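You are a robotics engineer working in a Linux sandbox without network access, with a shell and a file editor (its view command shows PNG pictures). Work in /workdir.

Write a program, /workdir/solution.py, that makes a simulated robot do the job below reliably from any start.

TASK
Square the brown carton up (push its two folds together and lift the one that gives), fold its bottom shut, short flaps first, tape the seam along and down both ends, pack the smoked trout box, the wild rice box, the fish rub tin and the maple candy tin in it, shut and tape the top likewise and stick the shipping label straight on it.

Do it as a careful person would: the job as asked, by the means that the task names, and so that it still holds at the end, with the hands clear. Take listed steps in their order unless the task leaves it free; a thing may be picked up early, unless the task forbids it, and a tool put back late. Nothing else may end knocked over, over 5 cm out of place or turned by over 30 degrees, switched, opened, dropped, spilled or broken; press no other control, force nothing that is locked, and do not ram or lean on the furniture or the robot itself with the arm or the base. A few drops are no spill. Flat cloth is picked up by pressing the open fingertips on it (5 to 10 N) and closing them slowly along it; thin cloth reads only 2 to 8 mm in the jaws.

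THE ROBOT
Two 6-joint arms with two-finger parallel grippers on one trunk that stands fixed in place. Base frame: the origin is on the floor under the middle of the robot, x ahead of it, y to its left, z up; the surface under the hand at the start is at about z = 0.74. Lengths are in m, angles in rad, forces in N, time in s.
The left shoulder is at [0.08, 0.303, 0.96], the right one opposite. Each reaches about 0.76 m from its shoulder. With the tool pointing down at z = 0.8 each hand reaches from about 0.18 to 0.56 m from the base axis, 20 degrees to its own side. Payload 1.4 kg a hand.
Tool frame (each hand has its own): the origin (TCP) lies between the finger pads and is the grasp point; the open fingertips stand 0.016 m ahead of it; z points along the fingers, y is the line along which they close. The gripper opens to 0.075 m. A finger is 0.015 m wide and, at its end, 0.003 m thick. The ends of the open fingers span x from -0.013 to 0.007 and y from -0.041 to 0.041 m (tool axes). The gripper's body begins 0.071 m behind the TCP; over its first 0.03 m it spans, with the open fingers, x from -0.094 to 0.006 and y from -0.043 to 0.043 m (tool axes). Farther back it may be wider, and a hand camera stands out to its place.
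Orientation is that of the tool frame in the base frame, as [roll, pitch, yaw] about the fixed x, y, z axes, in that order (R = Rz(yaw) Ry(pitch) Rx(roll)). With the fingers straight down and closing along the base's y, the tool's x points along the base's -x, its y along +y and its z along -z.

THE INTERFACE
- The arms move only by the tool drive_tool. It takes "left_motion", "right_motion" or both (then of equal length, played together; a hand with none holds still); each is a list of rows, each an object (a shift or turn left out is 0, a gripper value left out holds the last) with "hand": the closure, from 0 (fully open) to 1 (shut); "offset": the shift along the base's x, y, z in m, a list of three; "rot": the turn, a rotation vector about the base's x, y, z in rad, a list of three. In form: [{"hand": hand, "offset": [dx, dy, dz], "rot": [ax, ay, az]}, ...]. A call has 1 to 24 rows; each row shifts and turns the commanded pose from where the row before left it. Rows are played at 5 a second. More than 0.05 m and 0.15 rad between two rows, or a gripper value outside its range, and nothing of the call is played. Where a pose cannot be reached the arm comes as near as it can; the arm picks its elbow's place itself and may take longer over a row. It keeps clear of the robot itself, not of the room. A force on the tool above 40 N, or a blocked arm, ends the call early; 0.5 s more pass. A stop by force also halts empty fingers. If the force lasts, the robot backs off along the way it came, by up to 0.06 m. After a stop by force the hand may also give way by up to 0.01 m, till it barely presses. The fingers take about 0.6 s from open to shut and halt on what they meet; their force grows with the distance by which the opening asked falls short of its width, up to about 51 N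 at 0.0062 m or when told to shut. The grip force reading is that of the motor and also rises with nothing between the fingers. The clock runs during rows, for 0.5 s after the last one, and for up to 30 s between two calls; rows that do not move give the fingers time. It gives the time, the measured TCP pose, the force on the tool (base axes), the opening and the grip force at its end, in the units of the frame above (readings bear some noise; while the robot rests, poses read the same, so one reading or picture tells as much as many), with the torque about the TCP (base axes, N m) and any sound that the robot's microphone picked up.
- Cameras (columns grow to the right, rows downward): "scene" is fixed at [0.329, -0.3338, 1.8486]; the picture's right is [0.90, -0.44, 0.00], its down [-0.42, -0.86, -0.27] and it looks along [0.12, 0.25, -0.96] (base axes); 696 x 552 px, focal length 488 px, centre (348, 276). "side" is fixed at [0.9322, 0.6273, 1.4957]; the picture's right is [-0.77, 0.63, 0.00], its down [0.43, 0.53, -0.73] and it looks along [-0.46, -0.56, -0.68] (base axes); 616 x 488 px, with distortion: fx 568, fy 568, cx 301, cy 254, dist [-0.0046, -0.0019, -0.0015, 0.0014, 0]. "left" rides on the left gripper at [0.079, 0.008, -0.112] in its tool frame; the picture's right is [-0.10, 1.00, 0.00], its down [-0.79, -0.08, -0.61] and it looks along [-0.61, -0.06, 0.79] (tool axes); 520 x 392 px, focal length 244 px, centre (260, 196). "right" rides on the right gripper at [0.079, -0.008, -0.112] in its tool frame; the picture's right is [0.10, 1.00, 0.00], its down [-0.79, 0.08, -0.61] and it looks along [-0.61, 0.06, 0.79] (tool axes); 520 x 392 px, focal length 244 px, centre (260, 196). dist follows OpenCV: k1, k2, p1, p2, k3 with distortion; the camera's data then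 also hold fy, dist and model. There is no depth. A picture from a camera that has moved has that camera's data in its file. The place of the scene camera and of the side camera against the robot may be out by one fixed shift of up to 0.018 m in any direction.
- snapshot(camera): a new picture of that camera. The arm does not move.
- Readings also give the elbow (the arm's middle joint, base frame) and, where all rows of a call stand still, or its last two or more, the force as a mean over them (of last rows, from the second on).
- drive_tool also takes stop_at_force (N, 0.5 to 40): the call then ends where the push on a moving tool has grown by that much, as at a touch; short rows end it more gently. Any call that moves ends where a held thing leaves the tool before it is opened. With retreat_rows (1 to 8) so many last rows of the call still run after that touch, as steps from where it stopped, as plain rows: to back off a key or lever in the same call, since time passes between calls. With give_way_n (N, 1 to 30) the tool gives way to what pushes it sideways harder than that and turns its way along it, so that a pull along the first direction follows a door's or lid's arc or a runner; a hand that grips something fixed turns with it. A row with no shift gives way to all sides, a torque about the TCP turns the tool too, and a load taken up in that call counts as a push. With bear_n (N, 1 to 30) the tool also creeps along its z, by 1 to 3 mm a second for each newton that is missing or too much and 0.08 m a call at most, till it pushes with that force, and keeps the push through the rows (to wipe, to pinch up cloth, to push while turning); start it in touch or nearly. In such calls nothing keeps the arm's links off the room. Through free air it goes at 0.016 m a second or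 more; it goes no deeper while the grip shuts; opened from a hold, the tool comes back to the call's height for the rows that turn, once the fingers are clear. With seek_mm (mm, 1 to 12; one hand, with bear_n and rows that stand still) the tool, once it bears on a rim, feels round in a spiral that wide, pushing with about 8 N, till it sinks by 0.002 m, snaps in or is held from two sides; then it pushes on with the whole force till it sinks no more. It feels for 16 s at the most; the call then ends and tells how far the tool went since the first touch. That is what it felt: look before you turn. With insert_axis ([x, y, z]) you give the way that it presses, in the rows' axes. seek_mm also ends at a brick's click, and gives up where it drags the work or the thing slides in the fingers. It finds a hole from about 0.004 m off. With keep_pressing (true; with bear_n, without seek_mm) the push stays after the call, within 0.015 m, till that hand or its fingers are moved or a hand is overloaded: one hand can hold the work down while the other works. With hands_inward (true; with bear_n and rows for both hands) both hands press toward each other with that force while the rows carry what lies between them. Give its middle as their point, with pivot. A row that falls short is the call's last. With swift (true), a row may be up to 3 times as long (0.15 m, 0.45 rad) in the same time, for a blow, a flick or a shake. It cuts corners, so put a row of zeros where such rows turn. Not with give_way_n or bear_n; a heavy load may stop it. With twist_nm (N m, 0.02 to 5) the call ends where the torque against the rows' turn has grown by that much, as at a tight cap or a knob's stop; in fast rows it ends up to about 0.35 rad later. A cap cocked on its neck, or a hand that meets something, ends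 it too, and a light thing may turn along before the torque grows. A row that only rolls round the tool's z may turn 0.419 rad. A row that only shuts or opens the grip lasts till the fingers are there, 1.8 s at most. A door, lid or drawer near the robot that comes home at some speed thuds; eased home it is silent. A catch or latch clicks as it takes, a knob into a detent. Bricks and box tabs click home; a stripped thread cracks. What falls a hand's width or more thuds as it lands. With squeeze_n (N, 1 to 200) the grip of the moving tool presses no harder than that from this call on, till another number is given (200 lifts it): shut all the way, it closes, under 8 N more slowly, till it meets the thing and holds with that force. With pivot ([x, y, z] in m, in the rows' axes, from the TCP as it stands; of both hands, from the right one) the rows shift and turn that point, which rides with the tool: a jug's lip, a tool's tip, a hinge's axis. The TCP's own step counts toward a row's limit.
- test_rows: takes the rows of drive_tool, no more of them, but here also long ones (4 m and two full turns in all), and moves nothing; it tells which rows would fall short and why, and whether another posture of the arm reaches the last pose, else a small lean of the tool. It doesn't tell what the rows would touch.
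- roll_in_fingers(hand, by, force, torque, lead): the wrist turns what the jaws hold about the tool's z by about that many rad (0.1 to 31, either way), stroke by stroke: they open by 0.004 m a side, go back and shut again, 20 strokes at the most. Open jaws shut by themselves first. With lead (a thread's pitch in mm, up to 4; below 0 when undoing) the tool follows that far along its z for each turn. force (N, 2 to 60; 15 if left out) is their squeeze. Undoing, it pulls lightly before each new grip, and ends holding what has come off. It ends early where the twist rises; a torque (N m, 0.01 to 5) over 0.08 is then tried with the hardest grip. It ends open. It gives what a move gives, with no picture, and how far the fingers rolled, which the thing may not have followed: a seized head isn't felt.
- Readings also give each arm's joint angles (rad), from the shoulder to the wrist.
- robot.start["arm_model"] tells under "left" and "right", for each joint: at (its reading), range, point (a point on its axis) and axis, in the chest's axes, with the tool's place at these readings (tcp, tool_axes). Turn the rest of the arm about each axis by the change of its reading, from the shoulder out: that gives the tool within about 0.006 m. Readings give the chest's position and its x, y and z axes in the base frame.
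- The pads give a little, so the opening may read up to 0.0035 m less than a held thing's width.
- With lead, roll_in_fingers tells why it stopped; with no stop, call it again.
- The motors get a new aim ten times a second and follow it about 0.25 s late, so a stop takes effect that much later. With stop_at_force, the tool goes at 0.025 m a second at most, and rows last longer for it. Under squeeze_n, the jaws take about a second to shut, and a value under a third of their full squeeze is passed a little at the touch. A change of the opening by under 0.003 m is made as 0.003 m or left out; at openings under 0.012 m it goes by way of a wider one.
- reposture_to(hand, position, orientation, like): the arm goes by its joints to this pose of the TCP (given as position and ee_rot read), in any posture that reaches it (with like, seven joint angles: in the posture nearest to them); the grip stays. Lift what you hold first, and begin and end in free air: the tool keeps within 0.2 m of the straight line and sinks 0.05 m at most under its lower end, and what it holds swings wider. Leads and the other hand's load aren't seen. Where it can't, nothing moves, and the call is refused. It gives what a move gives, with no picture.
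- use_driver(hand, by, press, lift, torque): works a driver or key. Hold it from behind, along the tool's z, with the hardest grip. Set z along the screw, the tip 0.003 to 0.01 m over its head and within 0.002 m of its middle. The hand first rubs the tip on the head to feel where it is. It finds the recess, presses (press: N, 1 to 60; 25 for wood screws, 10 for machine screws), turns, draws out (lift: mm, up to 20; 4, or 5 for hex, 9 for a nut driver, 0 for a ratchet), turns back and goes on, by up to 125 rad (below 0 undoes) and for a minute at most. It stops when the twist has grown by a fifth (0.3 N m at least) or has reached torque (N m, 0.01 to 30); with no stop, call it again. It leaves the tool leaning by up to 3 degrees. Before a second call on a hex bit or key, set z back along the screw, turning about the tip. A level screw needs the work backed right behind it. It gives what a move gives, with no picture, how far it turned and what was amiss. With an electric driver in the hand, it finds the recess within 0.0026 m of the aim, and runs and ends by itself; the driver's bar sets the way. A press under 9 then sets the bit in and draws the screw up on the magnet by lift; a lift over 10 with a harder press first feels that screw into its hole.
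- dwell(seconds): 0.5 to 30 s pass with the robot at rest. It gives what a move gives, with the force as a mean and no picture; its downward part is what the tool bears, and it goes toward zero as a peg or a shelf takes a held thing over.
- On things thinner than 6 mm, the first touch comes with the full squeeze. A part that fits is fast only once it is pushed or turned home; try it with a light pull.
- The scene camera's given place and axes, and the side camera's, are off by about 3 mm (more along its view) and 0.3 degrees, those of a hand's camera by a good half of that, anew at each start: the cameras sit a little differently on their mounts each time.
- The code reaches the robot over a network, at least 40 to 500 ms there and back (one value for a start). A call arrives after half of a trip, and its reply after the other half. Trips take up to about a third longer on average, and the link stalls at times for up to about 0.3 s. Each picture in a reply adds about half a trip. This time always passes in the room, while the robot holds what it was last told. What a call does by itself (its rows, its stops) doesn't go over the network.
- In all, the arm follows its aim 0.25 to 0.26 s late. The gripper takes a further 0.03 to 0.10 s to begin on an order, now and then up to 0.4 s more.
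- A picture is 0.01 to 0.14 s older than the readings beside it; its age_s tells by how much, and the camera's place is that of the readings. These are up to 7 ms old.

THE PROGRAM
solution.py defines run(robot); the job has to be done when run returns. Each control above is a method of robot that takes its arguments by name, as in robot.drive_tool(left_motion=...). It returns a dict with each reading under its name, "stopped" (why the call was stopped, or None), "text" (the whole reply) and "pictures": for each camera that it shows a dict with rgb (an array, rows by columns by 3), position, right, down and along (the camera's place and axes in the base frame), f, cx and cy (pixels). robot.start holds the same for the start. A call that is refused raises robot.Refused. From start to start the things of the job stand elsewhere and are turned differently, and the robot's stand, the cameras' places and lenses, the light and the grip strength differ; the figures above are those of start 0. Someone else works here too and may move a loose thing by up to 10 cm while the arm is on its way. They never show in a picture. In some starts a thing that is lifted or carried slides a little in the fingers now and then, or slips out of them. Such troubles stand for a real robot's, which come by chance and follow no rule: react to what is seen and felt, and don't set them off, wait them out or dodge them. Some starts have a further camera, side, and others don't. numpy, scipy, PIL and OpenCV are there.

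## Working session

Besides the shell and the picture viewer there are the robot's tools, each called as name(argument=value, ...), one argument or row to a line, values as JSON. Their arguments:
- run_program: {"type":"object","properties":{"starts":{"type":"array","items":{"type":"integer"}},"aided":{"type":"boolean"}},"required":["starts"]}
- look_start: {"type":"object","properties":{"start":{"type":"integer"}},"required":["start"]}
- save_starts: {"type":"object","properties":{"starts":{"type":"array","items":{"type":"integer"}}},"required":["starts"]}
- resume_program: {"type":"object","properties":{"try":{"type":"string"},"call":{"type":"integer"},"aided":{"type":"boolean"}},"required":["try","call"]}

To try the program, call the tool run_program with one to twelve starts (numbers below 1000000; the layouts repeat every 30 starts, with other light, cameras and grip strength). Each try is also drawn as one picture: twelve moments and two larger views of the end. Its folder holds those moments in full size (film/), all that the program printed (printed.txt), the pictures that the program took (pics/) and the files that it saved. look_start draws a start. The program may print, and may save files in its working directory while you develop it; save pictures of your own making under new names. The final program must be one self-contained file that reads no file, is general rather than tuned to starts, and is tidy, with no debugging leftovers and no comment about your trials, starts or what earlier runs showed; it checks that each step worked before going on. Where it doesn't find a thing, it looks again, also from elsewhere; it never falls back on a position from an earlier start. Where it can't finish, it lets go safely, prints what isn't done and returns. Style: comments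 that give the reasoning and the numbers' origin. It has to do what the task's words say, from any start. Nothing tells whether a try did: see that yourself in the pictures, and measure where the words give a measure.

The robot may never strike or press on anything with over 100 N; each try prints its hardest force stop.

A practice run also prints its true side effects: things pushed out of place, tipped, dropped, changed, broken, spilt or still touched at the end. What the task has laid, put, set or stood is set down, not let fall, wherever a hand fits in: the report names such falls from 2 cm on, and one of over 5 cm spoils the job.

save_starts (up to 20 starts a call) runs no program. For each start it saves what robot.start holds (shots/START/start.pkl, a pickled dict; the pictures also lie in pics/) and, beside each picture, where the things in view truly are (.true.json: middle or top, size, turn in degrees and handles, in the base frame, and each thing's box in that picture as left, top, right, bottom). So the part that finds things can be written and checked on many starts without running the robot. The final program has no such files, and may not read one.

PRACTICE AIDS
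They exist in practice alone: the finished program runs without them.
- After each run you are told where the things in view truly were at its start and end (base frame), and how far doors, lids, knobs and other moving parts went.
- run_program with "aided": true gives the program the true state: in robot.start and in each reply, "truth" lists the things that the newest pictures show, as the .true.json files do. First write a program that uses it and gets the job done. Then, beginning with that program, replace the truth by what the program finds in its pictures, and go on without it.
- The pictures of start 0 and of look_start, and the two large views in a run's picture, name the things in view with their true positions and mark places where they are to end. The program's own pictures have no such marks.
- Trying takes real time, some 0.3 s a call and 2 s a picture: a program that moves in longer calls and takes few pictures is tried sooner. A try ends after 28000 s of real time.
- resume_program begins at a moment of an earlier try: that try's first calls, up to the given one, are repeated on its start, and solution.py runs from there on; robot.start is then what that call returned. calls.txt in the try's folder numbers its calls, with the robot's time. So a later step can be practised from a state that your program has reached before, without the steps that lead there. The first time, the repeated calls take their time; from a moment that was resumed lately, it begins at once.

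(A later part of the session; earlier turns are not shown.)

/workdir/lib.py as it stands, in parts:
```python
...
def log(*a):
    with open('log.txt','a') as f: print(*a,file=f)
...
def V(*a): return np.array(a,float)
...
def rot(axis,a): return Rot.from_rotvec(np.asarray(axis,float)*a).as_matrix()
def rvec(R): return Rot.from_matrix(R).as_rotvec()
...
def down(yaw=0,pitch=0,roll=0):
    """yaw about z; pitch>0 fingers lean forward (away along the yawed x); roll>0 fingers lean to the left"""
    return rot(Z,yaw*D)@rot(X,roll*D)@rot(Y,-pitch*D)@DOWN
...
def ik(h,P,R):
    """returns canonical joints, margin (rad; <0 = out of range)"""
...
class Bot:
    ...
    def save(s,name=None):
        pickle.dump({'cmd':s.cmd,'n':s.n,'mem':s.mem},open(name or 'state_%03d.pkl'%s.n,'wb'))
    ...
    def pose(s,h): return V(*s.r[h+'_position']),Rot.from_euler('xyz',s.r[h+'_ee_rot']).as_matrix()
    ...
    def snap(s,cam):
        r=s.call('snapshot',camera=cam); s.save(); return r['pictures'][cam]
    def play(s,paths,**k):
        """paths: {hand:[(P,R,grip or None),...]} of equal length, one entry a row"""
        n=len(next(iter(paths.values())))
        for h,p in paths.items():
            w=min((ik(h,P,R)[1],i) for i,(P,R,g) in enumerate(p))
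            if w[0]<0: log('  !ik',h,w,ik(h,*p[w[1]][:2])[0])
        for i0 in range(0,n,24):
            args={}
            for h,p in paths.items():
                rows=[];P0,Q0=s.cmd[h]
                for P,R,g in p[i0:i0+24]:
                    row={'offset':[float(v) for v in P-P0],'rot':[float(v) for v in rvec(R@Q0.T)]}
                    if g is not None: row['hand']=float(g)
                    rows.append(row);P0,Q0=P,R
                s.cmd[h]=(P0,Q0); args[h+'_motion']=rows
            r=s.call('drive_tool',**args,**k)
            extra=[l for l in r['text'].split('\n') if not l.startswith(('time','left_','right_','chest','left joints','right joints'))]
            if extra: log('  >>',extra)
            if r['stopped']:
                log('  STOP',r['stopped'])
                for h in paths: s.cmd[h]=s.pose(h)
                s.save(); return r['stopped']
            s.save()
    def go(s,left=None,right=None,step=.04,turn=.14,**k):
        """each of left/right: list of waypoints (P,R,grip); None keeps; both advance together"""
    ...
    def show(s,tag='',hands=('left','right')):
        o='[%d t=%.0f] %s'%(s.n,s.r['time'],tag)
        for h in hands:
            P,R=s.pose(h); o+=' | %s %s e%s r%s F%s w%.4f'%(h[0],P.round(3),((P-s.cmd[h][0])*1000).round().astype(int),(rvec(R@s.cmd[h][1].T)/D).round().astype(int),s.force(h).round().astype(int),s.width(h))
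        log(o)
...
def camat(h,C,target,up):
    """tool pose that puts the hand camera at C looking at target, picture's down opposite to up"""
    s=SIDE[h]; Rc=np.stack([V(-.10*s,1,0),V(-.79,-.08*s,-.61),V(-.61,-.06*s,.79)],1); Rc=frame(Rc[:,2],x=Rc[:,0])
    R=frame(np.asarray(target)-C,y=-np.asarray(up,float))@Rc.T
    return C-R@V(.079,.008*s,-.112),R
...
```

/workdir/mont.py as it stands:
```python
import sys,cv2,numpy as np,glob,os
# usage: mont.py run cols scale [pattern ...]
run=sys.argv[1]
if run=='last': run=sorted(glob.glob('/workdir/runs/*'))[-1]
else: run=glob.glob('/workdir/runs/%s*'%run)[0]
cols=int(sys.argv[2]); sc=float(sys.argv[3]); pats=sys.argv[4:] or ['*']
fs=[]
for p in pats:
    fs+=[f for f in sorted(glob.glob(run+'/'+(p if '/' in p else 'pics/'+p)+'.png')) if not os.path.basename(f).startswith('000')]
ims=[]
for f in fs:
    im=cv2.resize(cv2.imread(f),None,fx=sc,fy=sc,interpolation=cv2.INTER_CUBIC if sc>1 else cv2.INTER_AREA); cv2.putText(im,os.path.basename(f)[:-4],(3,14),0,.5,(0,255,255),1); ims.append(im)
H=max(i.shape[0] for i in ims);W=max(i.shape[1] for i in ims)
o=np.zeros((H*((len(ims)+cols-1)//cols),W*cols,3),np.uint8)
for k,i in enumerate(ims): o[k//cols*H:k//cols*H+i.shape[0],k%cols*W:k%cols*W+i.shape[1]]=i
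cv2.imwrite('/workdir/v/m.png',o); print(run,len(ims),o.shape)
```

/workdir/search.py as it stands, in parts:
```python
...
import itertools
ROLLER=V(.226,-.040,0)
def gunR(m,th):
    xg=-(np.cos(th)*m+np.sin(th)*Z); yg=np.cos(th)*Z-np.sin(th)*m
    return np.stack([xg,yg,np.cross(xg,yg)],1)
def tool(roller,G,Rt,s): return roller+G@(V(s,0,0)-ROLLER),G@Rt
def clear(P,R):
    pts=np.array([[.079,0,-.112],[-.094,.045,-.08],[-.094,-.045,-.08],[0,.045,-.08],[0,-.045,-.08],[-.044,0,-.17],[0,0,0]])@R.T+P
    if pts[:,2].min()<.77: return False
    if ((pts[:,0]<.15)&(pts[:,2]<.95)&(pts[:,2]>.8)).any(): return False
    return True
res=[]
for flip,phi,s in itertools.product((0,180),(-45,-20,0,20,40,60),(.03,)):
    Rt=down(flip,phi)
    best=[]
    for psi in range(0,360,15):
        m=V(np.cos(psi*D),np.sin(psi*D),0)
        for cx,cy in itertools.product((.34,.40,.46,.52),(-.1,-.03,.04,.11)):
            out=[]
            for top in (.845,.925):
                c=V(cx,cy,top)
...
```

View /workdir/v/m.png

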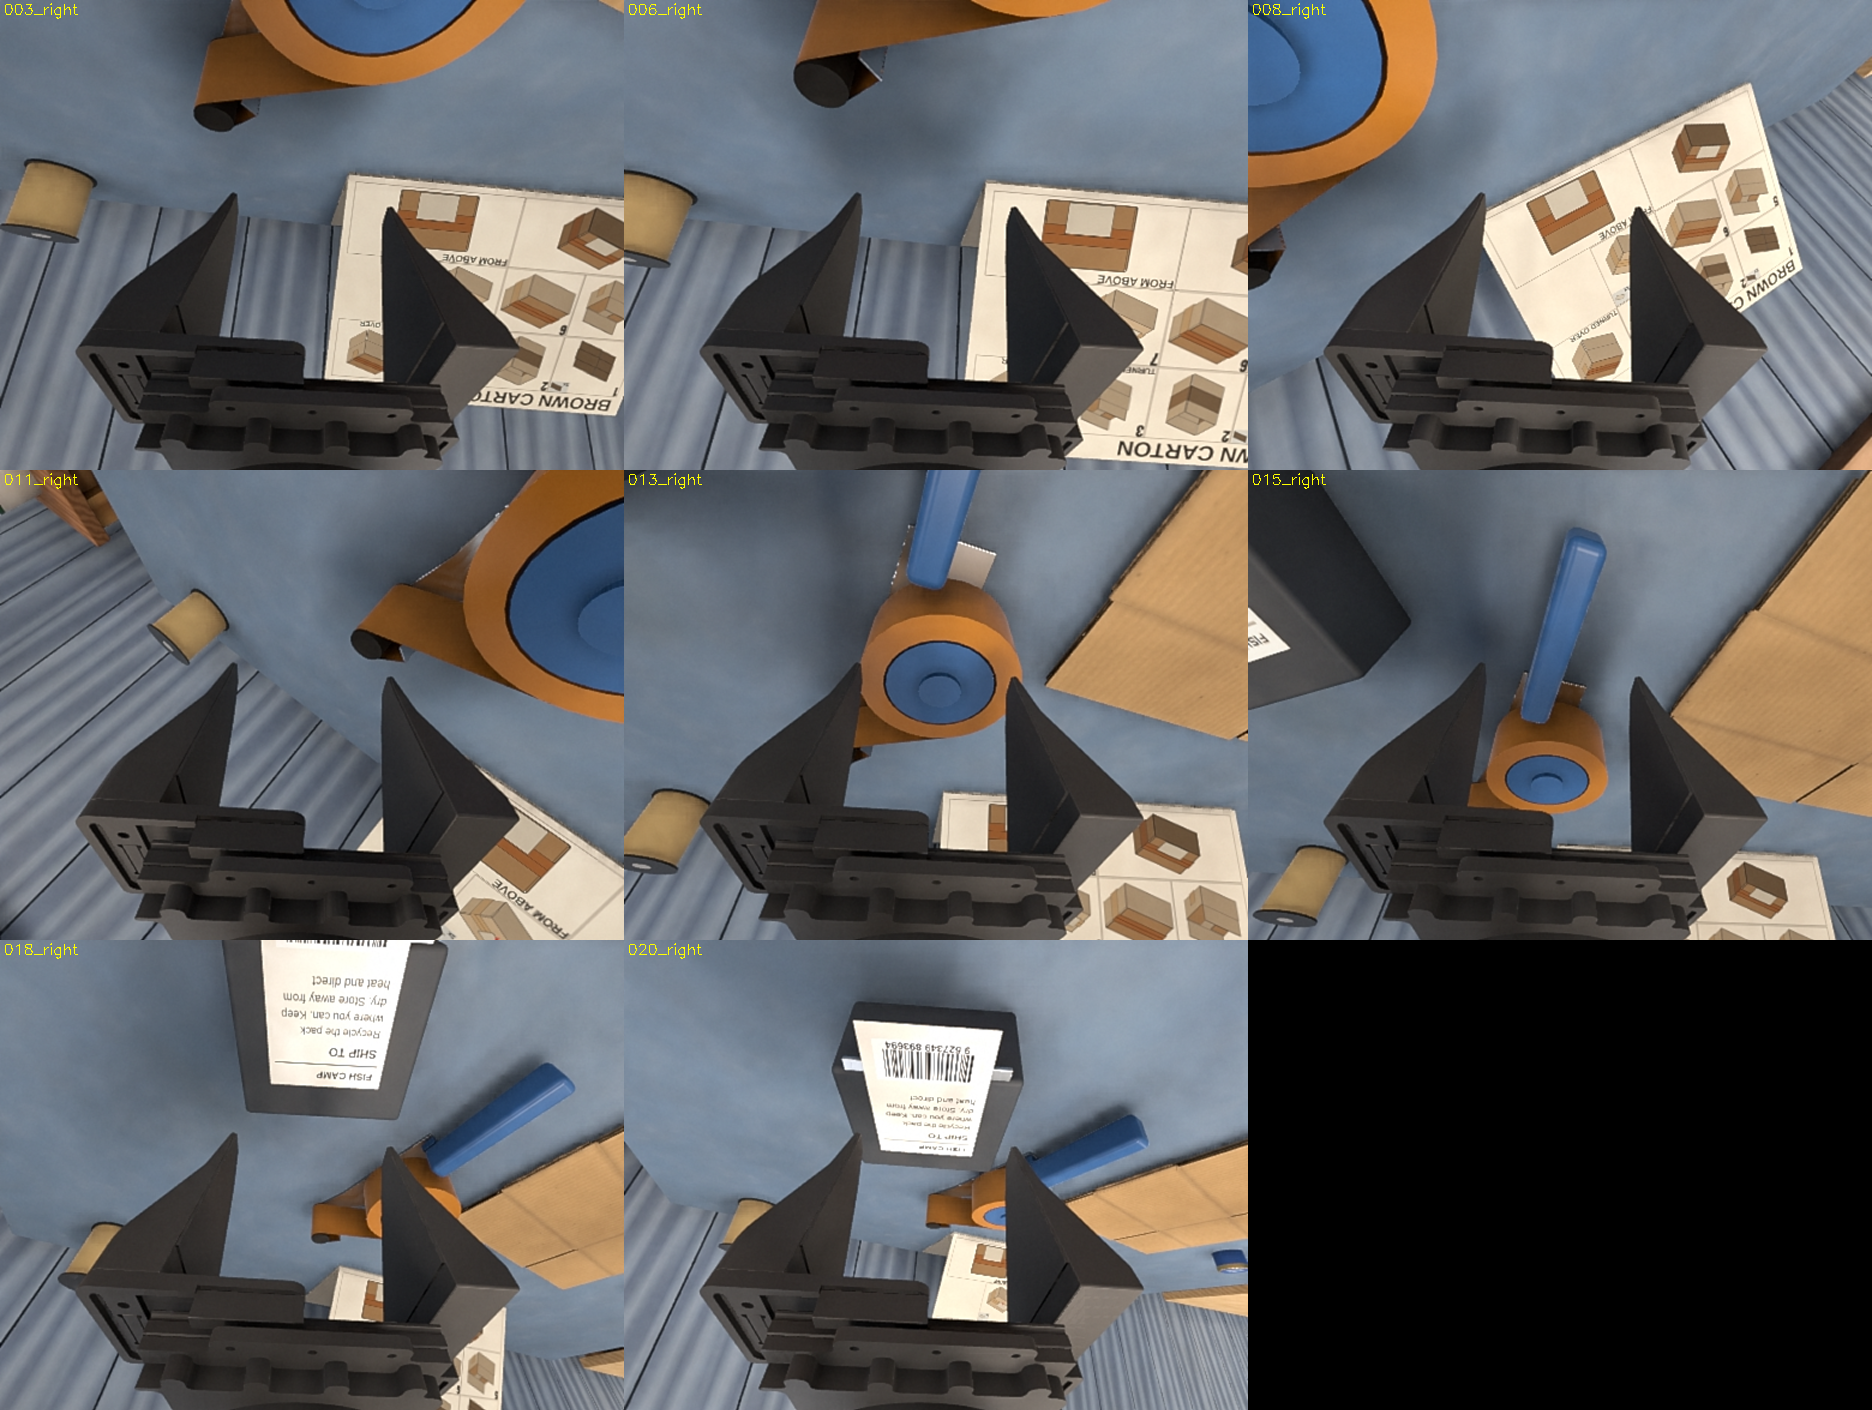

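```bash
cd /workdir; python3 - <<'E'
import json,pickle
for s in range(30):
    T={}
    for c in ('scene','side','left','right'):
        for t in json.load(open(f'shots/{s}/pics/000_{c}.true.json'))['things']: T[t['name']]=t
    g=T.get('blue tape gun',{}); c=T['brown carton']; l=T.get('shipping label',{})
    print(s,'carton',c['centre'][:2],c['yaw'],'gun',g.get('centre'),g.get('yaw'),'label',l.get('centre'),l.get('yaw'),[T[k]['centre'][:2] for k in T if 'box' in k or 'tin' in k], [k for k in T if not k.startswith('brown') and not any(w in k for w in ('box','tin','gun','label'))])
print(g)
E
cat runs/008_start17/calls.txt | tail -8
```

```text
0 carton [0.484, 0.089] -100.0 gun [0.51, -0.295, 0.769] -8.0 label [0.385, -0.496, 0.815] -65.0 [[0.32, 0.256], [0.38, 0.427], [0.491, 0.428], [0.535, 0.306]] []
1 carton [0.499, -0.005] -125.0 gun [0.521, -0.344, 0.769] -10.0 label [0.434, -0.541, 0.815] -64.0 [[0.35, 0.322], [0.446, 0.196], [0.564, 0.247], [0.447, 0.302]] []
2 carton [0.442, -0.006] -77.0 gun [0.405, -0.379, 0.769] 1.0 label [0.552, -0.555, 0.815] -110.0 [[0.325, 0.241], [0.462, 0.411], [0.47, 0.194], [0.607, 0.275]] []
3 carton [0.33, 0.155] -81.0 gun [0.43, -0.203, 0.769] 1.0 label [0.55, -0.364, 0.815] -86.0 [[0.346, 0.468], [0.483, 0.363], [0.586, 0.361], [0.469, 0.506]] []
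4 carton [0.456, 0.113] -69.0 gun None None label [0.581, -0.513, 0.815] -94.0 [[0.378, 0.35], [0.607, 0.438], [0.671, 0.315], [0.566, 0.336]] []
44 68.7 s snapshot
45 71.5 s drive_tool
46 72.7 s drive_tool
47 72.8 s snapshot
48 74.5 s drive_tool
49 75.7 s drive_tool
50 75.8 s snapshot
51 76.0 s snapshotTraceback (most recent call last):
  File "<stdin>", line 6, in <module>
KeyError: 'brown carton'
```

```bash
cd /workdir; python3 - <<'E'
import json,pickle
A={}
for s in range(30):
    T={}
    for c in ('scene','side','left','right'):
        for t in json.load(open(f'shots/{s}/pics/000_{c}.true.json'))['things']: T[t['name']]=t
    A[s]=T
    g=T.get('blue tape gun',{}); c=T.get('brown carton',{}); l=T.get('shipping label',{})
    print(s,'c',c.get('centre',[0,0])[:2],c.get('yaw'),'g',g.get('centre',[0,0])[:2],g.get('yaw'),'l',l.get('centre',[0,0])[:2],l.get('yaw'),[T[k]['centre'][:2] for k in T if 'box' in k or 'tin' in k])
print(g)
pickle.dump(A,open('truth0.pkl','wb'))
E
```

```text
0 c [0.484, 0.089] -100.0 g [0.51, -0.295] -8.0 l [0.385, -0.496] -65.0 [[0.32, 0.256], [0.38, 0.427], [0.491, 0.428], [0.535, 0.306]]
1 c [0.499, -0.005] -125.0 g [0.521, -0.344] -10.0 l [0.434, -0.541] -64.0 [[0.35, 0.322], [0.446, 0.196], [0.564, 0.247], [0.447, 0.302]]
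2 c [0.442, -0.006] -77.0 g [0.405, -0.379] 1.0 l [0.552, -0.555] -110.0 [[0.325, 0.241], [0.462, 0.411], [0.47, 0.194], [0.607, 0.275]]
3 c [0.33, 0.155] -81.0 g [0.43, -0.203] 1.0 l [0.55, -0.364] -86.0 [[0.346, 0.468], [0.483, 0.363], [0.586, 0.361], [0.469, 0.506]]
4 c [0.456, 0.113] -69.0 g [0, 0] None l [0.581, -0.513] -94.0 [[0.378, 0.35], [0.607, 0.438], [0.671, 0.315], [0.566, 0.336]]
5 c [0, 0] None g [0.431, -0.237] 3.0 l [0.365, -0.429] -109.0 [[0.314, 0.424], [0.476, 0.348], [0.322, 0.285], [0.31, 0.178]]
6 c [0.468, 0.098] -81.0 g [0.432, -0.274] 22.0 l [0.374, -0.471] -88.0 [[0.306, 0.443], [0.491, 0.323], [0.423, 0.432], [0.53, 0.439]]
7 c [0.429, 0.0] -81.0 g [0, 0] None l [0.381, -0.528] -74.0 [[0.351, 0.425], [0.614, 0.388], [0.291, 0.184], [0.405, 0.288]]
8 c [0.382, -0.035] -119.0 g [0.424, -0.328] -6.0 l [0.325, -0.566] -110.0 [[0.355, 0.341], [0.301, 0.182], [0.456, 0.207], [0.538, 0.138]]
9 c [0, 0] None g [0, 0] None l [0.437, -0.427] -93.0 [[0.494, 0.433], [0.677, 0.39], [0.527, 0.288], [0.344, 0.409]]
10 c [0.398, 0.083] -86.0 g [0.547, -0.233] 3.0 l [0.397, -0.43] -128.0 [[0.381, 0.377], [0.443, 0.261], [0.597, 0.423], [0.632, 0.306]]
11 c [0.405, -0.051] -86.0 g [0, 0] None l [0.423, -0.573] -98.0 [[0.433, 0.128], [0.492, 0.255], [0.663, 0.203], [0.591, 0.055]]
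12 c [0.43, 0.05] -90.0 g [0, 0] None l [0.435, -0.48] -90.0 [[0.292, 0.349], [0.604, 0.256], [0.402, 0.338], [0.419, 0.21]]
13 c [0.312, 0.102] -63.0 g [0.415, -0.248] 3.0 l [0.328, -0.447] -62.0 [[0.251, 0.348], [0.362, 0.378], [0.48, 0.46], [0.536, 0.276]]
14 c [0.477, 0.002] -85.0 g [0.554, -0.342] -1.0 l [0.649, -0.559] -86.0 [[0.508, 0.178], [0.527, 0.309], [0.711, 0.177], [0.694, 0.022]]
15 c [0, 0] None g [0.474, -0.266] 10.0 l [0.572, -0.449] -114.0 [[0.298, 0.294], [0.45, 0.396], [0.434, 0.513], [0.578, 0.346]]
16 c [0.38, 0.1] -90.0 g [0.379, -0.27] 0.0 l [0.385, -0.43] -90.0 [[0.27, 0.33], [0.368, 0.288], [0.447, 0.401], [0.357, 0.432]]
17 c [0.48, 0.0] -90.0 g [0, 0] None l [0.485, -0.53] -90.0 [[0.364, 0.272], [0.477, 0.293], [0.635, 0.278], [0.61, 0.19]]
18 c [0.497, -0.032] -91.0 g [0.452, -0.397] 9.0 l [0.367, -0.617] -50.0 [[0.296, 0.139], [0.43, 0.147], [0.504, 0.274], [0.534, 0.186]]
19 c [0.298, 0.118] -74.0 g [0.369, -0.238] -6.0 l [0.459, -0.416] -112.0 [[0.236, 0.407], [0.359, 0.424], [0.401, 0.308], [0.502, 0.335]]
20 c [0.41, 0.003] -60.0 g [0.532, -0.341] -1.0 l [0.352, -0.522] -109.0 [[0.336, 0.243], [0.387, 0.387], [0.524, 0.396], [0.441, 0.264]]
21 c [0.421, 0.097] 12.0 g [0.527, -0.189] 24.0 l [0.437, -0.432] -69.0 [[0.334, 0.402], [0.565, 0.547], [0.673, 0.361], [0.482, 0.426]]
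22 c [0.485, 0.127] -174.0 g [0, 0] None l [0.385, -0.38] -90.0 [[0.249, 0.428], [0.355, 0.496], [0.476, 0.517], [0.531, 0.379]]
23 c [0.488, 0.127] -82.0 g [0.422, -0.255] -23.0 l [0.354, -0.459] -85.0 [[0.529, 0.463], [0.359, 0.31], [0.364, 0.444], [0.599, 0.327]]
24 c [0.363, 0.12] -88.0 g [0.442, -0.299] 6.0 l [0.364, -0.497] -57.0 [[0.348, 0.335], [0.565, 0.333], [0.623, 0.178], [0.525, 0.216]]
25 c [0.43, 0.041] -98.0 g [0.406, -0.326] -1.0 l [0.417, -0.528] -64.0 [[0.357, 0.304], [0.361, 0.205], [0.504, 0.354], [0.616, 0.141]]
26 c [0.552, 0.157] -94.0 g [0.479, -0.22] 0.0 l [0.485, -0.38] -90.0 [[0.364, 0.412], [0.46, 0.48], [0.352, 0.271], [0.478, 0.33]]
27 c [0.422, 0.105] -82.0 g [0, 0] None l [0.515, -0.453] -113.0 [[0.448, 0.317], [0.68, 0.18], [0.624, 0.294], [0.485, 0.442]]
28 c [0.493, -0.05] -88.0 g [0.45, -0.386] 0.0 l [0.574, -0.583] -114.0 [[0.36, 0.162], [0.498, 0.265], [0.715, 0.164], [0.522, 0.136]]
29 c [0.53, 0.15] -90.0 g [0.529, -0.22] 0.0 l [0.535, -0.38] -90.0 [[0.404, 0.457], [0.522, 0.451], [0.429, 0.322], [0.651, 0.448]]
{'name': 'blue tape gun', 'centre': [0.529, -0.22, 0.769], 'size': [0.307, 0.125, 0.058], 'yaw': 0.0, 'tilt': 0, 'foot_top_z': [0.74, 0.798], 'handles': [[0.435, -0.237, 0.769]], 'box': [69, 148, 138, 251]}
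```

```bash
cd /workdir; python3 - <<'E'
s=open('lib.py').read()
s=s.replace("""            if r['stopped']:
                log('  STOP',r['stopped'])""","""            if r['stopped'] or 'out of reach' in r['text']:
                log('  STOP',r['stopped'])""").replace("s.save(); return r['stopped']","s.save(); return r['stopped'] or 'short'")
s+='''
ROLLER=V(.226,-.040,0)
def gunR(m,th):
    th=th*D; xg=-(np.cos(th)*m+np.sin(th)*Z); yg=np.cos(th)*Z-np.sin(th)*m
    return np.stack([xg,yg,np.cross(xg,yg)],1)
def hv(a): return V(np.cos(a*D),np.sin(a*D),0)
def settle(b,n=2,gain=1.,tol=.002,**want):
    """want: hand=(P,R): shift the command till the reading is there"""
    for i in range(n):
        w={}
        for h,(P,R) in want.items():
            p,r=b.pose(h); e=P-p; a=rvec(R@r.T)
            if np.linalg.norm(e)>tol or np.linalg.norm(a)>.025: w[h]=(b.cmd[h][0]+gain*e,rot(a,gain)@b.cmd[h][1])
        if not w: return
        b.go(**w)
def others(b,skip=('flap','wall','carton','box','tin','inside')):
    for k,t in b.truth.items():
        if not any(w in k for w in skip): log('    ',{a:v for a,v in t.items() if a not in('box',)})
'''
open('lib.py','w').write(s)
E
cat > solution.py <<'E'
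import sys; sys.path.insert(0,'/workdir')
from lib import *
def run(robot):
    b=Bot(robot)
    g=b.truth['blue tape gun']; H=V(*g['handles'][0]); yaw=g['yaw']
    s=.03
    P=H+hv(yaw)*s; R=down(yaw)
    b.go(right=[(P+Z*.12,R,.2)]); settle(b,right=(P+Z*.12,R)); b.show()
    b.go(right=[(b.cmd['right'][0]-Z*.123,None,.2)]); b.show()
    b.go(right=[(None,None,1)]); b.show('grip')
    b.go(right=[(b.cmd['right'][0]+Z*.06,None)],step=.02); b.show('lift'); b.snap('scene'); others(b)
    P=V(.48,-.27,.83); R=down(-90)
    b.go(right=[(P,R)],step=.02,turn=.1); b.show(); settle(b,right=(P,R)); b.show()
    b.go(right=[(b.cmd['right'][0]-Z*.065,None)],step=.015); b.show('down')
    b.go(right=[(None,None,.2)]);b.go(right=[(b.cmd['right'][0]+Z*.09,None)]); b.snap('scene'); others(b)
    g=b.truth['blue tape gun']; H=V(*g['handles'][0]); yaw=g['yaw']
    P=H+hv(yaw)*s; R=down(yaw+180)
    b.go(right=[(P+Z*.09,down(0)),(P+Z*.09,R)]); settle(b,right=(P+Z*.09,R)); b.show()
    b.go(right=[(b.cmd['right'][0]-Z*.095,None,.2)]); b.show()
    b.go(right=[(None,None,1)]); b.show('grip'); b.snap('right')
    b.go(right=[(b.cmd['right'][0]+Z*.08,None)],step=.02); b.show('lift'); b.snap('scene'); others(b)
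    Rt=down(180)
    def tool(p,m,th):
        G=gunR(m,th); return p+G@(V(s,0,0)-ROLLER),G@Rt
    m=hv(90)
    b.go(right=[(V(.5,-.27,.95),down(0,45)@rot(Z,-90*D)),tool(V(.58,-.42,.88),m,20),tool(V(.58,-.42,.81),m,50)],step=.03,turn=.1); b.show('pose')
    b.snap('scene'); b.snap('side'); b.snap('right'); others(b)
E
```

```text
(no output)
```

run_program(
  starts=[0],
  aided=true,
)

```text
start 0: the program ran to its end; ended at 39 s after 24 calls; force stops 0; side effects: post gun is still touched; picture: runs/011_start0/film.png
truly, at the start (base frame, m): brown carton middle [0.484, 0.089, 0.742], turned -100.0 degrees; smoked trout box middle [0.32, 0.256, 0.754], turned 103.0 degrees; brown carton inside top [0.441, 0.097, 0.823], turned -100.0 degrees; wild rice box middle [0.38, 0.427, 0.758], turned 137.0 degrees; fish rub tin middle [0.491, 0.428, 0.759], turned 173.0 degrees; maple candy tin middle [0.535, 0.306, 0.759], turned -6.0 degrees; shipping label middle [0.385, -0.496, 0.815], turned -65.0 degrees; brown carton back bottom flap middle [0.366, -0.052, 0.751], turned to 0.0 degrees (shut 90.0, open 0.0); brown carton back wall middle [0.456, -0.068, 0.751], turned to 178.0 degrees (shut 90.0, open 0.0); brown carton front bottom flap middle [0.395, 0.105, 0.742], turned to 0.0 degrees (shut 90.0, open 0.0); brown carton left bottom flap middle [0.404, 0.134, 0.748], turned to 0.0 degrees (shut 90.0, open 0.0); brown carton left wall middle [0.49, 0.119, 0.748], turned to 2.0 degrees (shut 90.0, open 0.0); brown carton back top flap middle [0.546, -0.084, 0.751], turned to 0.0 degrees (shut 90.0, open 0.0); brown carton front top flap middle [0.574, 0.073, 0.742], turned to 0.0 degrees (shut 90.0, open 0.0); brown carton left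 top flap middle [0.576, 0.104, 0.748], turned to 0.0 degrees (shut 90.0, open 0.0); blue tape gun middle [0.51, -0.295, 0.769], turned -8.0 degrees
truly, at the end (base frame, m): brown carton middle [0.485, 0.089, 0.742], turned -100.0 degrees; smoked trout box middle [0.32, 0.256, 0.754], turned 103.0 degrees; brown carton inside top [0.441, 0.097, 0.823], turned -100.0 degrees; wild rice box middle [0.38, 0.427, 0.758], turned 137.0 degrees; fish rub tin middle [0.491, 0.428, 0.759], turned 173.0 degrees; maple candy tin middle [0.535, 0.306, 0.759], turned -6.0 degrees; shipping label middle [0.385, -0.496, 0.815], turned -65.0 degrees; blue tape gun middle [0.571, -0.377, 0.906], turned -96.0 degrees; label feeder middle [0.409, -0.485, 0.777], turned -65.0 degrees; brown carton back top flap middle [0.546, -0.084, 0.751], turned to 0.0 degrees (shut 90.0, open 0.0); brown carton left bottom flap middle [0.404, 0.134, 0.748], turned to 0.0 degrees (shut 90.0, open 0.0); brown carton front bottom flap middle [0.395, 0.105, 0.742], turned to -0.0 degrees (shut 90.0, open 0.0); brown carton back wall middle [0.456, -0.068, 0.751], turned to 178.0 degrees (shut 90.0, open 0.0); brown carton left wall middle [0.49, 0.119, 0.748], turned to 2.0 degrees (shut 90.0, open 0.0); brown carton back bottom flap middle [0.366, -0.052, 0.751], turned to 0.0 degrees (shut 90.0, open 0.0); brown carton left top flap middle [0.576, 0.103, 0.748], turned to 0.0 degrees (shut 90.0, open 0.0)
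truly, parts that move: brown carton back bottom flap turns from 90 (shut) to 0 (open) degrees: 0 at the start, 0 to 0 on the way, 0 at the end; brown carton back wall turns from 90 (shut) to 0 (open) degrees: 178 at the start, 178 to 178 on the way, 178 at the end; brown carton front bottom flap turns from 90 (shut) to 0 (open) degrees: 0 at the start, 0 to 0 on the way, -0 at the end; brown carton left bottom flap turns from 90 (shut) to 0 (open) degrees: 0 at the start, 0 to 0 on the way, 0 at the end; brown carton left wall turns from 90 (shut) to 0 (open) degrees: 2 at the start, 2 to 2 on the way, 2 at the end; brown carton back top flap turns from 90 (shut) to 0 (open) degrees: 0 at the start, 0 to 0 on the way, 0 at the end; brown carton front top flap turns from 90 (shut) to 0 (open) degrees: 0 at the start, 0 to 0 on the way, 0 at the end; brown carton left top flap turns from 90 (shut) to 0 (open) degrees: 0 at the start, 0 to 0 on the way, 0 at the end
```

```bash
cd /workdir; ./last; python3 mont.py last 3 0.9
```

```text
/workdir/runs/011_start0
[1 t=3]  | l [0.349 0.361 0.956] e[0 0 0] r[0 0 0] F[ 0 -1  0] w0.0751 | r [ 0.444 -0.302  0.89 ] e[0 1 1] r[0 0 0] F[-6  1 -1] w0.0600
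[2 t=4]  | l [0.349 0.361 0.956] e[0 0 0] r[0 0 0] F[ 0  0 -1] w0.0751 | r [ 0.449 -0.303  0.771] e[4 0 5] r[ 0 -1  0] F[1 0 1] w0.0600
[3 t=6] grip | l [0.349 0.361 0.956] e[0 0 0] r[0 0 0] F[1 0 1] w0.0751 | r [ 0.449 -0.304  0.771] e[4 0 5] r[ 0 -1  0] F[2 1 3] w0.0217
[4 t=7] lift | l [0.349 0.361 0.956] e[0 0 0] r[0 0 0] F[0 2 0] w0.0751 | r [ 0.427 -0.303  0.806] e[-18   0 -20] r[0 4 0] F[ 0  1 -6] w0.0217
     {'name': 'shipping label', 'centre': [0.385, -0.496, 0.815], 'size': [0.076, 0.114, 0.0], 'yaw': -65.0, 'tilt': 0, 'foot_top_z': [0.814, 0.816]}
     {'name': 'blue tape gun', 'centre': [0.486, -0.292, 0.797], 'size': [0.307, 0.125, 0.058], 'yaw': -6.0, 'tilt': 5, 'foot_top_z': [0.754, 0.84], 'handles': [[0.392, -0.299, 0.806]]}
     {'name': 'label feeder', 'centre': [0.409, -0.485, 0.777], 'size': [0.12, 0.118, 0.075], 'yaw': -65.0, 'tilt': 0, 'foot_top_z': [0.74, 0.815]}
[6 t=11]  | l [0.349 0.361 0.956] e[0 0 0] r[0 0 0] F[1 1 0] w0.0751 | r [ 0.49  -0.264  0.821] e[10  6 -9] r[ 1 -2  3] F[ 8  1 -4] w0.0217
[8 t=13]  | l [0.349 0.361 0.956] e[0 0 0] r[0 0 0] F[ 1  0 -1] w0.0751 | r [ 0.49  -0.264  0.832] e[33 18 -5] r[ 3 -7  7] F[ 8  2 -4] w0.0220
[9 t=15] down | l [0.349 0.361 0.956] e[0 0 0] r[0 0 0] F[ 0  0 -1] w0.0751 | r [ 0.492 -0.266  0.786] e[35 16 13] r[ 2 -9  7] F[3 2 0] w0.0220
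     {'name': 'shipping label', 'centre': [0.385, -0.496, 0.815], 'size': [0.076, 0.114, 0.0], 'yaw': -65.0, 'tilt': 0, 'foot_top_z': [0.814, 0.816]}
     {'name': 'blue tape gun', 'centre': [0.497, -0.322, 0.769], 'size': [0.307, 0.125, 0.058], 'yaw': -75.0, 'tilt': 0, 'foot_top_z': [0.74, 0.798], 'handles': [[0.456, -0.236, 0.769]]}
     {'name': 'label feeder', 'centre': [0.409, -0.485, 0.777], 'size': [0.12, 0.118, 0.075], 'yaw': -65.0, 'tilt': 0, 'foot_top_z': [0.74, 0.815]}
[15 t=26]  | l [0.349 0.361 0.956] e[0 0 0] r[0 0 0] F[0 1 0] w0.0751 | r [ 0.463 -0.265  0.859] e[ 0 -3 -4] r[ 0  1 -1] F[ 3  0 -1] w0.0600
[16 t=28]  | l [0.349 0.361 0.956] e[0 0 0] r[0 0 0] F[0 0 0] w0.0751 | r [ 0.468 -0.263  0.775] e[ 4 -1  7] r[ 0 -1 -1] F[1 0 2] w0.0600
[17 t=29] grip | l [0.349 0.361 0.956] e[0 0 0] r[0 0 0] F[1 0 0] w0.0751 | r [ 0.464 -0.264  0.774] e[ 1 -2  6] r[ 0  0 -1] F[0 0 3] w0.0220
[19 t=32] lift | l [0.349 0.361 0.956] e[0 0 0] r[0 0 0] F[ 1  0 -1] w0.0751 | r [ 0.45  -0.261  0.828] e[-14   1 -20] r[1 4 0] F[ 0  0 -6] w0.0217
     {'name': 'shipping label', 'centre': [0.385, -0.496, 0.815], 'size': [0.076, 0.114, 0.0], 'yaw': -65.0, 'tilt': 0, 'foot_top_z': [0.814, 0.816]}
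     {'name': 'blue tape gun', 'centre': [0.486, -0.315, 0.818], 'size': [0.307, 0.125, 0.058], 'yaw': -73.0, 'tilt': 3, 'foot_top_z': [0.779, 0.857], 'handles': [[0.441, -0.232, 0.823]]}
     {'name': 'label feeder', 'centre': [0.409, -0.485, 0.777], 'size': [0.12, 0.118, 0.075], 'yaw': -65.0, 'tilt': 0, 'foot_top_z': [0.74, 0.815]}
[21 t=38] pose | l [0.349 0.361 0.956] e[0 0 0] r[0 0 0] F[ 0  1 -1] w0.0751 | r [ 0.574 -0.322  0.938] e[ -6   3 -48] r[2 8 0] F[ 2  1 -6] w0.0217
     {'name': 'shipping label', 'centre': [0.385, -0.496, 0.815], 'size': [0.076, 0.114, 0.0], 'yaw': -65.0, 'tilt': 0, 'foot_top_z': [0.814, 0.816]}
     {'name': 'blue tape gun', 'centre': [0.571, -0.377, 0.906], 'size': [0.307, 0.125, 0.058], 'yaw': -96.0, 'tilt': 83, 'foot_top_z': [0.746, 1.066], 'handles': [[0.576, -0.303, 0.966]]}
     {'name': 'label feeder', 'centre': [0.409, -0.485, 0.777], 'size': [0.12, 0.118, 0.075], 'yaw': -65.0, 'tilt': 0, 'foot_top_z': [0.74, 0.815]}
/workdir/runs/011_start0 7 (1491, 1878, 3)
```

View /workdir/v/m.png

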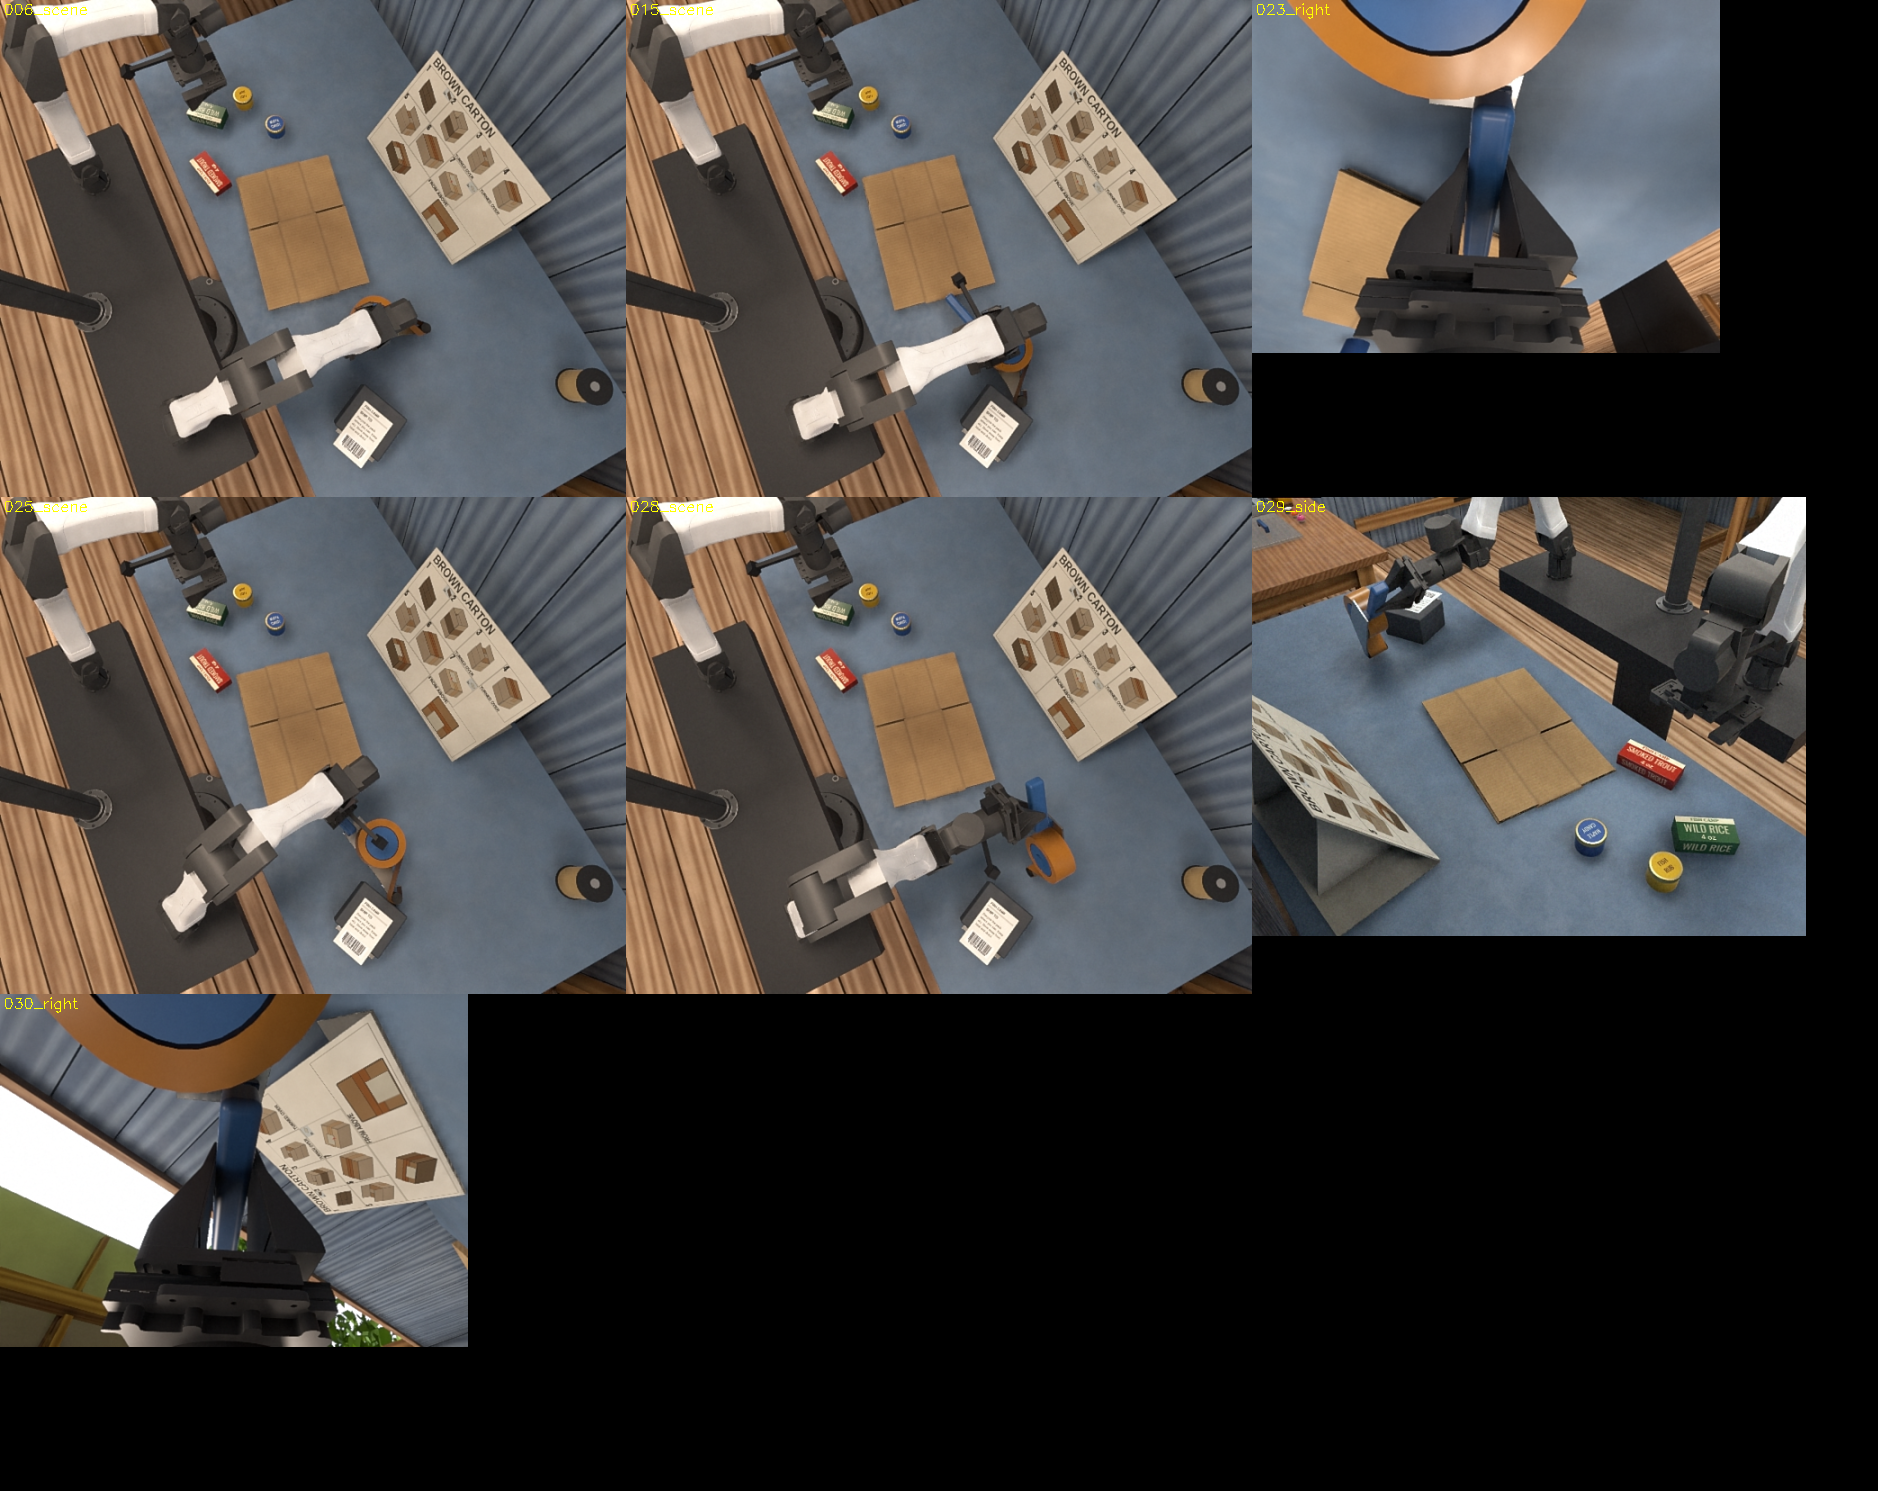

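```bash
cd /workdir; cat > solution.py <<'E'
import sys; sys.path.insert(0,'/workdir')
from lib import *
def run(robot):
    b=Bot(robot,'/workdir/runs/011_start0/state_024.pkl')
    s=.03; Rt=down(180); m=hv(90)
    def tool(p,m,th):
        G=gunR(m,th); return p+G@(V(s,0,0)-ROLLER),G@Rt
    def st(tag):
        b.show(tag,('right',)); P,R=b.pose('right'); G=R@Rt.T
        log('     roller',(P+G@(ROLLER-V(s,0,0))).round(3),'th',np.arctan2(-G[2,0],-G[1,0])/D,'T',b.r['right_wrist_torque'])
    P,R=camat('left',V(.5,.0,.95),V(.58,-.35,.76),Z)
    log(ik('left',P,R))
    st('0')
    for p in (V(.58,-.42,.79),V(.58,-.42,.77),V(.58,-.40,.77),V(.58,-.36,.77),V(.58,-.32,.77),V(.58,-.28,.77)):
        b.go(right=[tool(p,m,50)],step=.01); st('')
    b.snap('side'); b.snap('scene'); others(b)
    for th in (70,85,100,110,120):
        b.go(right=[tool(p,m,th)],step=.015); st(th); b.snap('side')
    b.go(right=[tool(p+V(0,.03,.08),m,th)],step=.015); st('up'); b.snap('side'); b.snap('scene'); others(b)
E
```

```text
(no output)
```

resume_program(
  try="011_start0",
  call=24,
  aided=true,
)

```text
start 0: the program ran to its end; ended at 62 s after 21 calls; force stops 0; side effects: post gun is still touched; picture: runs/012_start0/film.png
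truly, at the start (base frame, m): brown carton middle [0.484, 0.089, 0.742], turned -100.0 degrees; smoked trout box middle [0.32, 0.256, 0.754], turned 103.0 degrees; brown carton inside top [0.441, 0.097, 0.823], turned -100.0 degrees; wild rice box middle [0.38, 0.427, 0.758], turned 137.0 degrees; fish rub tin middle [0.491, 0.428, 0.759], turned 173.0 degrees; maple candy tin middle [0.535, 0.306, 0.759], turned -6.0 degrees; shipping label middle [0.385, -0.496, 0.815], turned -65.0 degrees; brown carton back bottom flap middle [0.366, -0.052, 0.751], turned to 0.0 degrees (shut 90.0, open 0.0); brown carton back wall middle [0.456, -0.068, 0.751], turned to 178.0 degrees (shut 90.0, open 0.0); brown carton front bottom flap middle [0.395, 0.105, 0.742], turned to 0.0 degrees (shut 90.0, open 0.0); brown carton left bottom flap middle [0.404, 0.134, 0.748], turned to 0.0 degrees (shut 90.0, open 0.0); brown carton left wall middle [0.49, 0.119, 0.748], turned to 2.0 degrees (shut 90.0, open 0.0); brown carton back top flap middle [0.546, -0.084, 0.751], turned to 0.0 degrees (shut 90.0, open 0.0); brown carton front top flap middle [0.574, 0.073, 0.742], turned to 0.0 degrees (shut 90.0, open 0.0); brown carton left top flap middle [0.576, 0.104, 0.748], turned to 0.0 degrees (shut 90.0, open 0.0); blue tape gun middle [0.51, -0.295, 0.769], turned -8.0 degrees
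truly, at the end (base frame, m): brown carton middle [0.485, 0.089, 0.742], turned -100.0 degrees; smoked trout box middle [0.32, 0.256, 0.754], turned 103.0 degrees; brown carton inside top [0.441, 0.097, 0.823], turned -100.0 degrees; wild rice box middle [0.38, 0.427, 0.758], turned 137.0 degrees; fish rub tin middle [0.491, 0.428, 0.759], turned 173.0 degrees; maple candy tin middle [0.535, 0.306, 0.759], turned -6.0 degrees; shipping label middle [0.385, -0.496, 0.815], turned -65.0 degrees; blue tape gun middle [0.564, -0.369, 0.89], turned 100.0 degrees; label feeder middle [0.409, -0.485, 0.777], turned -65.0 degrees; brown carton left bottom flap middle [0.404, 0.134, 0.748], turned to 0.0 degrees (shut 90.0, open 0.0); brown carton front bottom flap middle [0.395, 0.105, 0.742], turned to -0.0 degrees (shut 90.0, open 0.0); brown carton left wall middle [0.49, 0.119, 0.748], turned to 2.0 degrees (shut 90.0, open 0.0); brown carton back top flap middle [0.546, -0.084, 0.751], turned to 0.0 degrees (shut 90.0, open 0.0); brown carton back wall middle [0.456, -0.068, 0.751], turned to 178.0 degrees (shut 90.0, open 0.0); brown carton left top flap middle [0.576, 0.103, 0.748], turned to 0.0 degrees (shut 90.0, open 0.0); brown carton front top flap middle [0.575, 0.073, 0.742], turned to 0.0 degrees (shut 90.0, open 0.0)
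truly, parts that move: brown carton back bottom flap turns from 90 (shut) to 0 (open) degrees: 0 at the start, 0 to 0 on the way, 0 at the end; brown carton back wall turns from 90 (shut) to 0 (open) degrees: 178 at the start, 178 to 178 on the way, 178 at the end; brown carton front bottom flap turns from 90 (shut) to 0 (open) degrees: 0 at the start, 0 to 0 on the way, -0 at the end; brown carton left bottom flap turns from 90 (shut) to 0 (open) degrees: 0 at the start, 0 to 0 on the way, 0 at the end; brown carton left wall turns from 90 (shut) to 0 (open) degrees: 2 at the start, 2 to 2 on the way, 2 at the end; brown carton back top flap turns from 90 (shut) to 0 (open) degrees: 0 at the start, 0 to 0 on the way, 0 at the end; brown carton front top flap turns from 90 (shut) to 0 (open) degrees: 0 at the start, 0 to 0 on the way, 0 at the end; brown carton left top flap turns from 90 (shut) to 0 (open) degrees: 0 at the start, 0 to 0 on the way, 0 at the end
```

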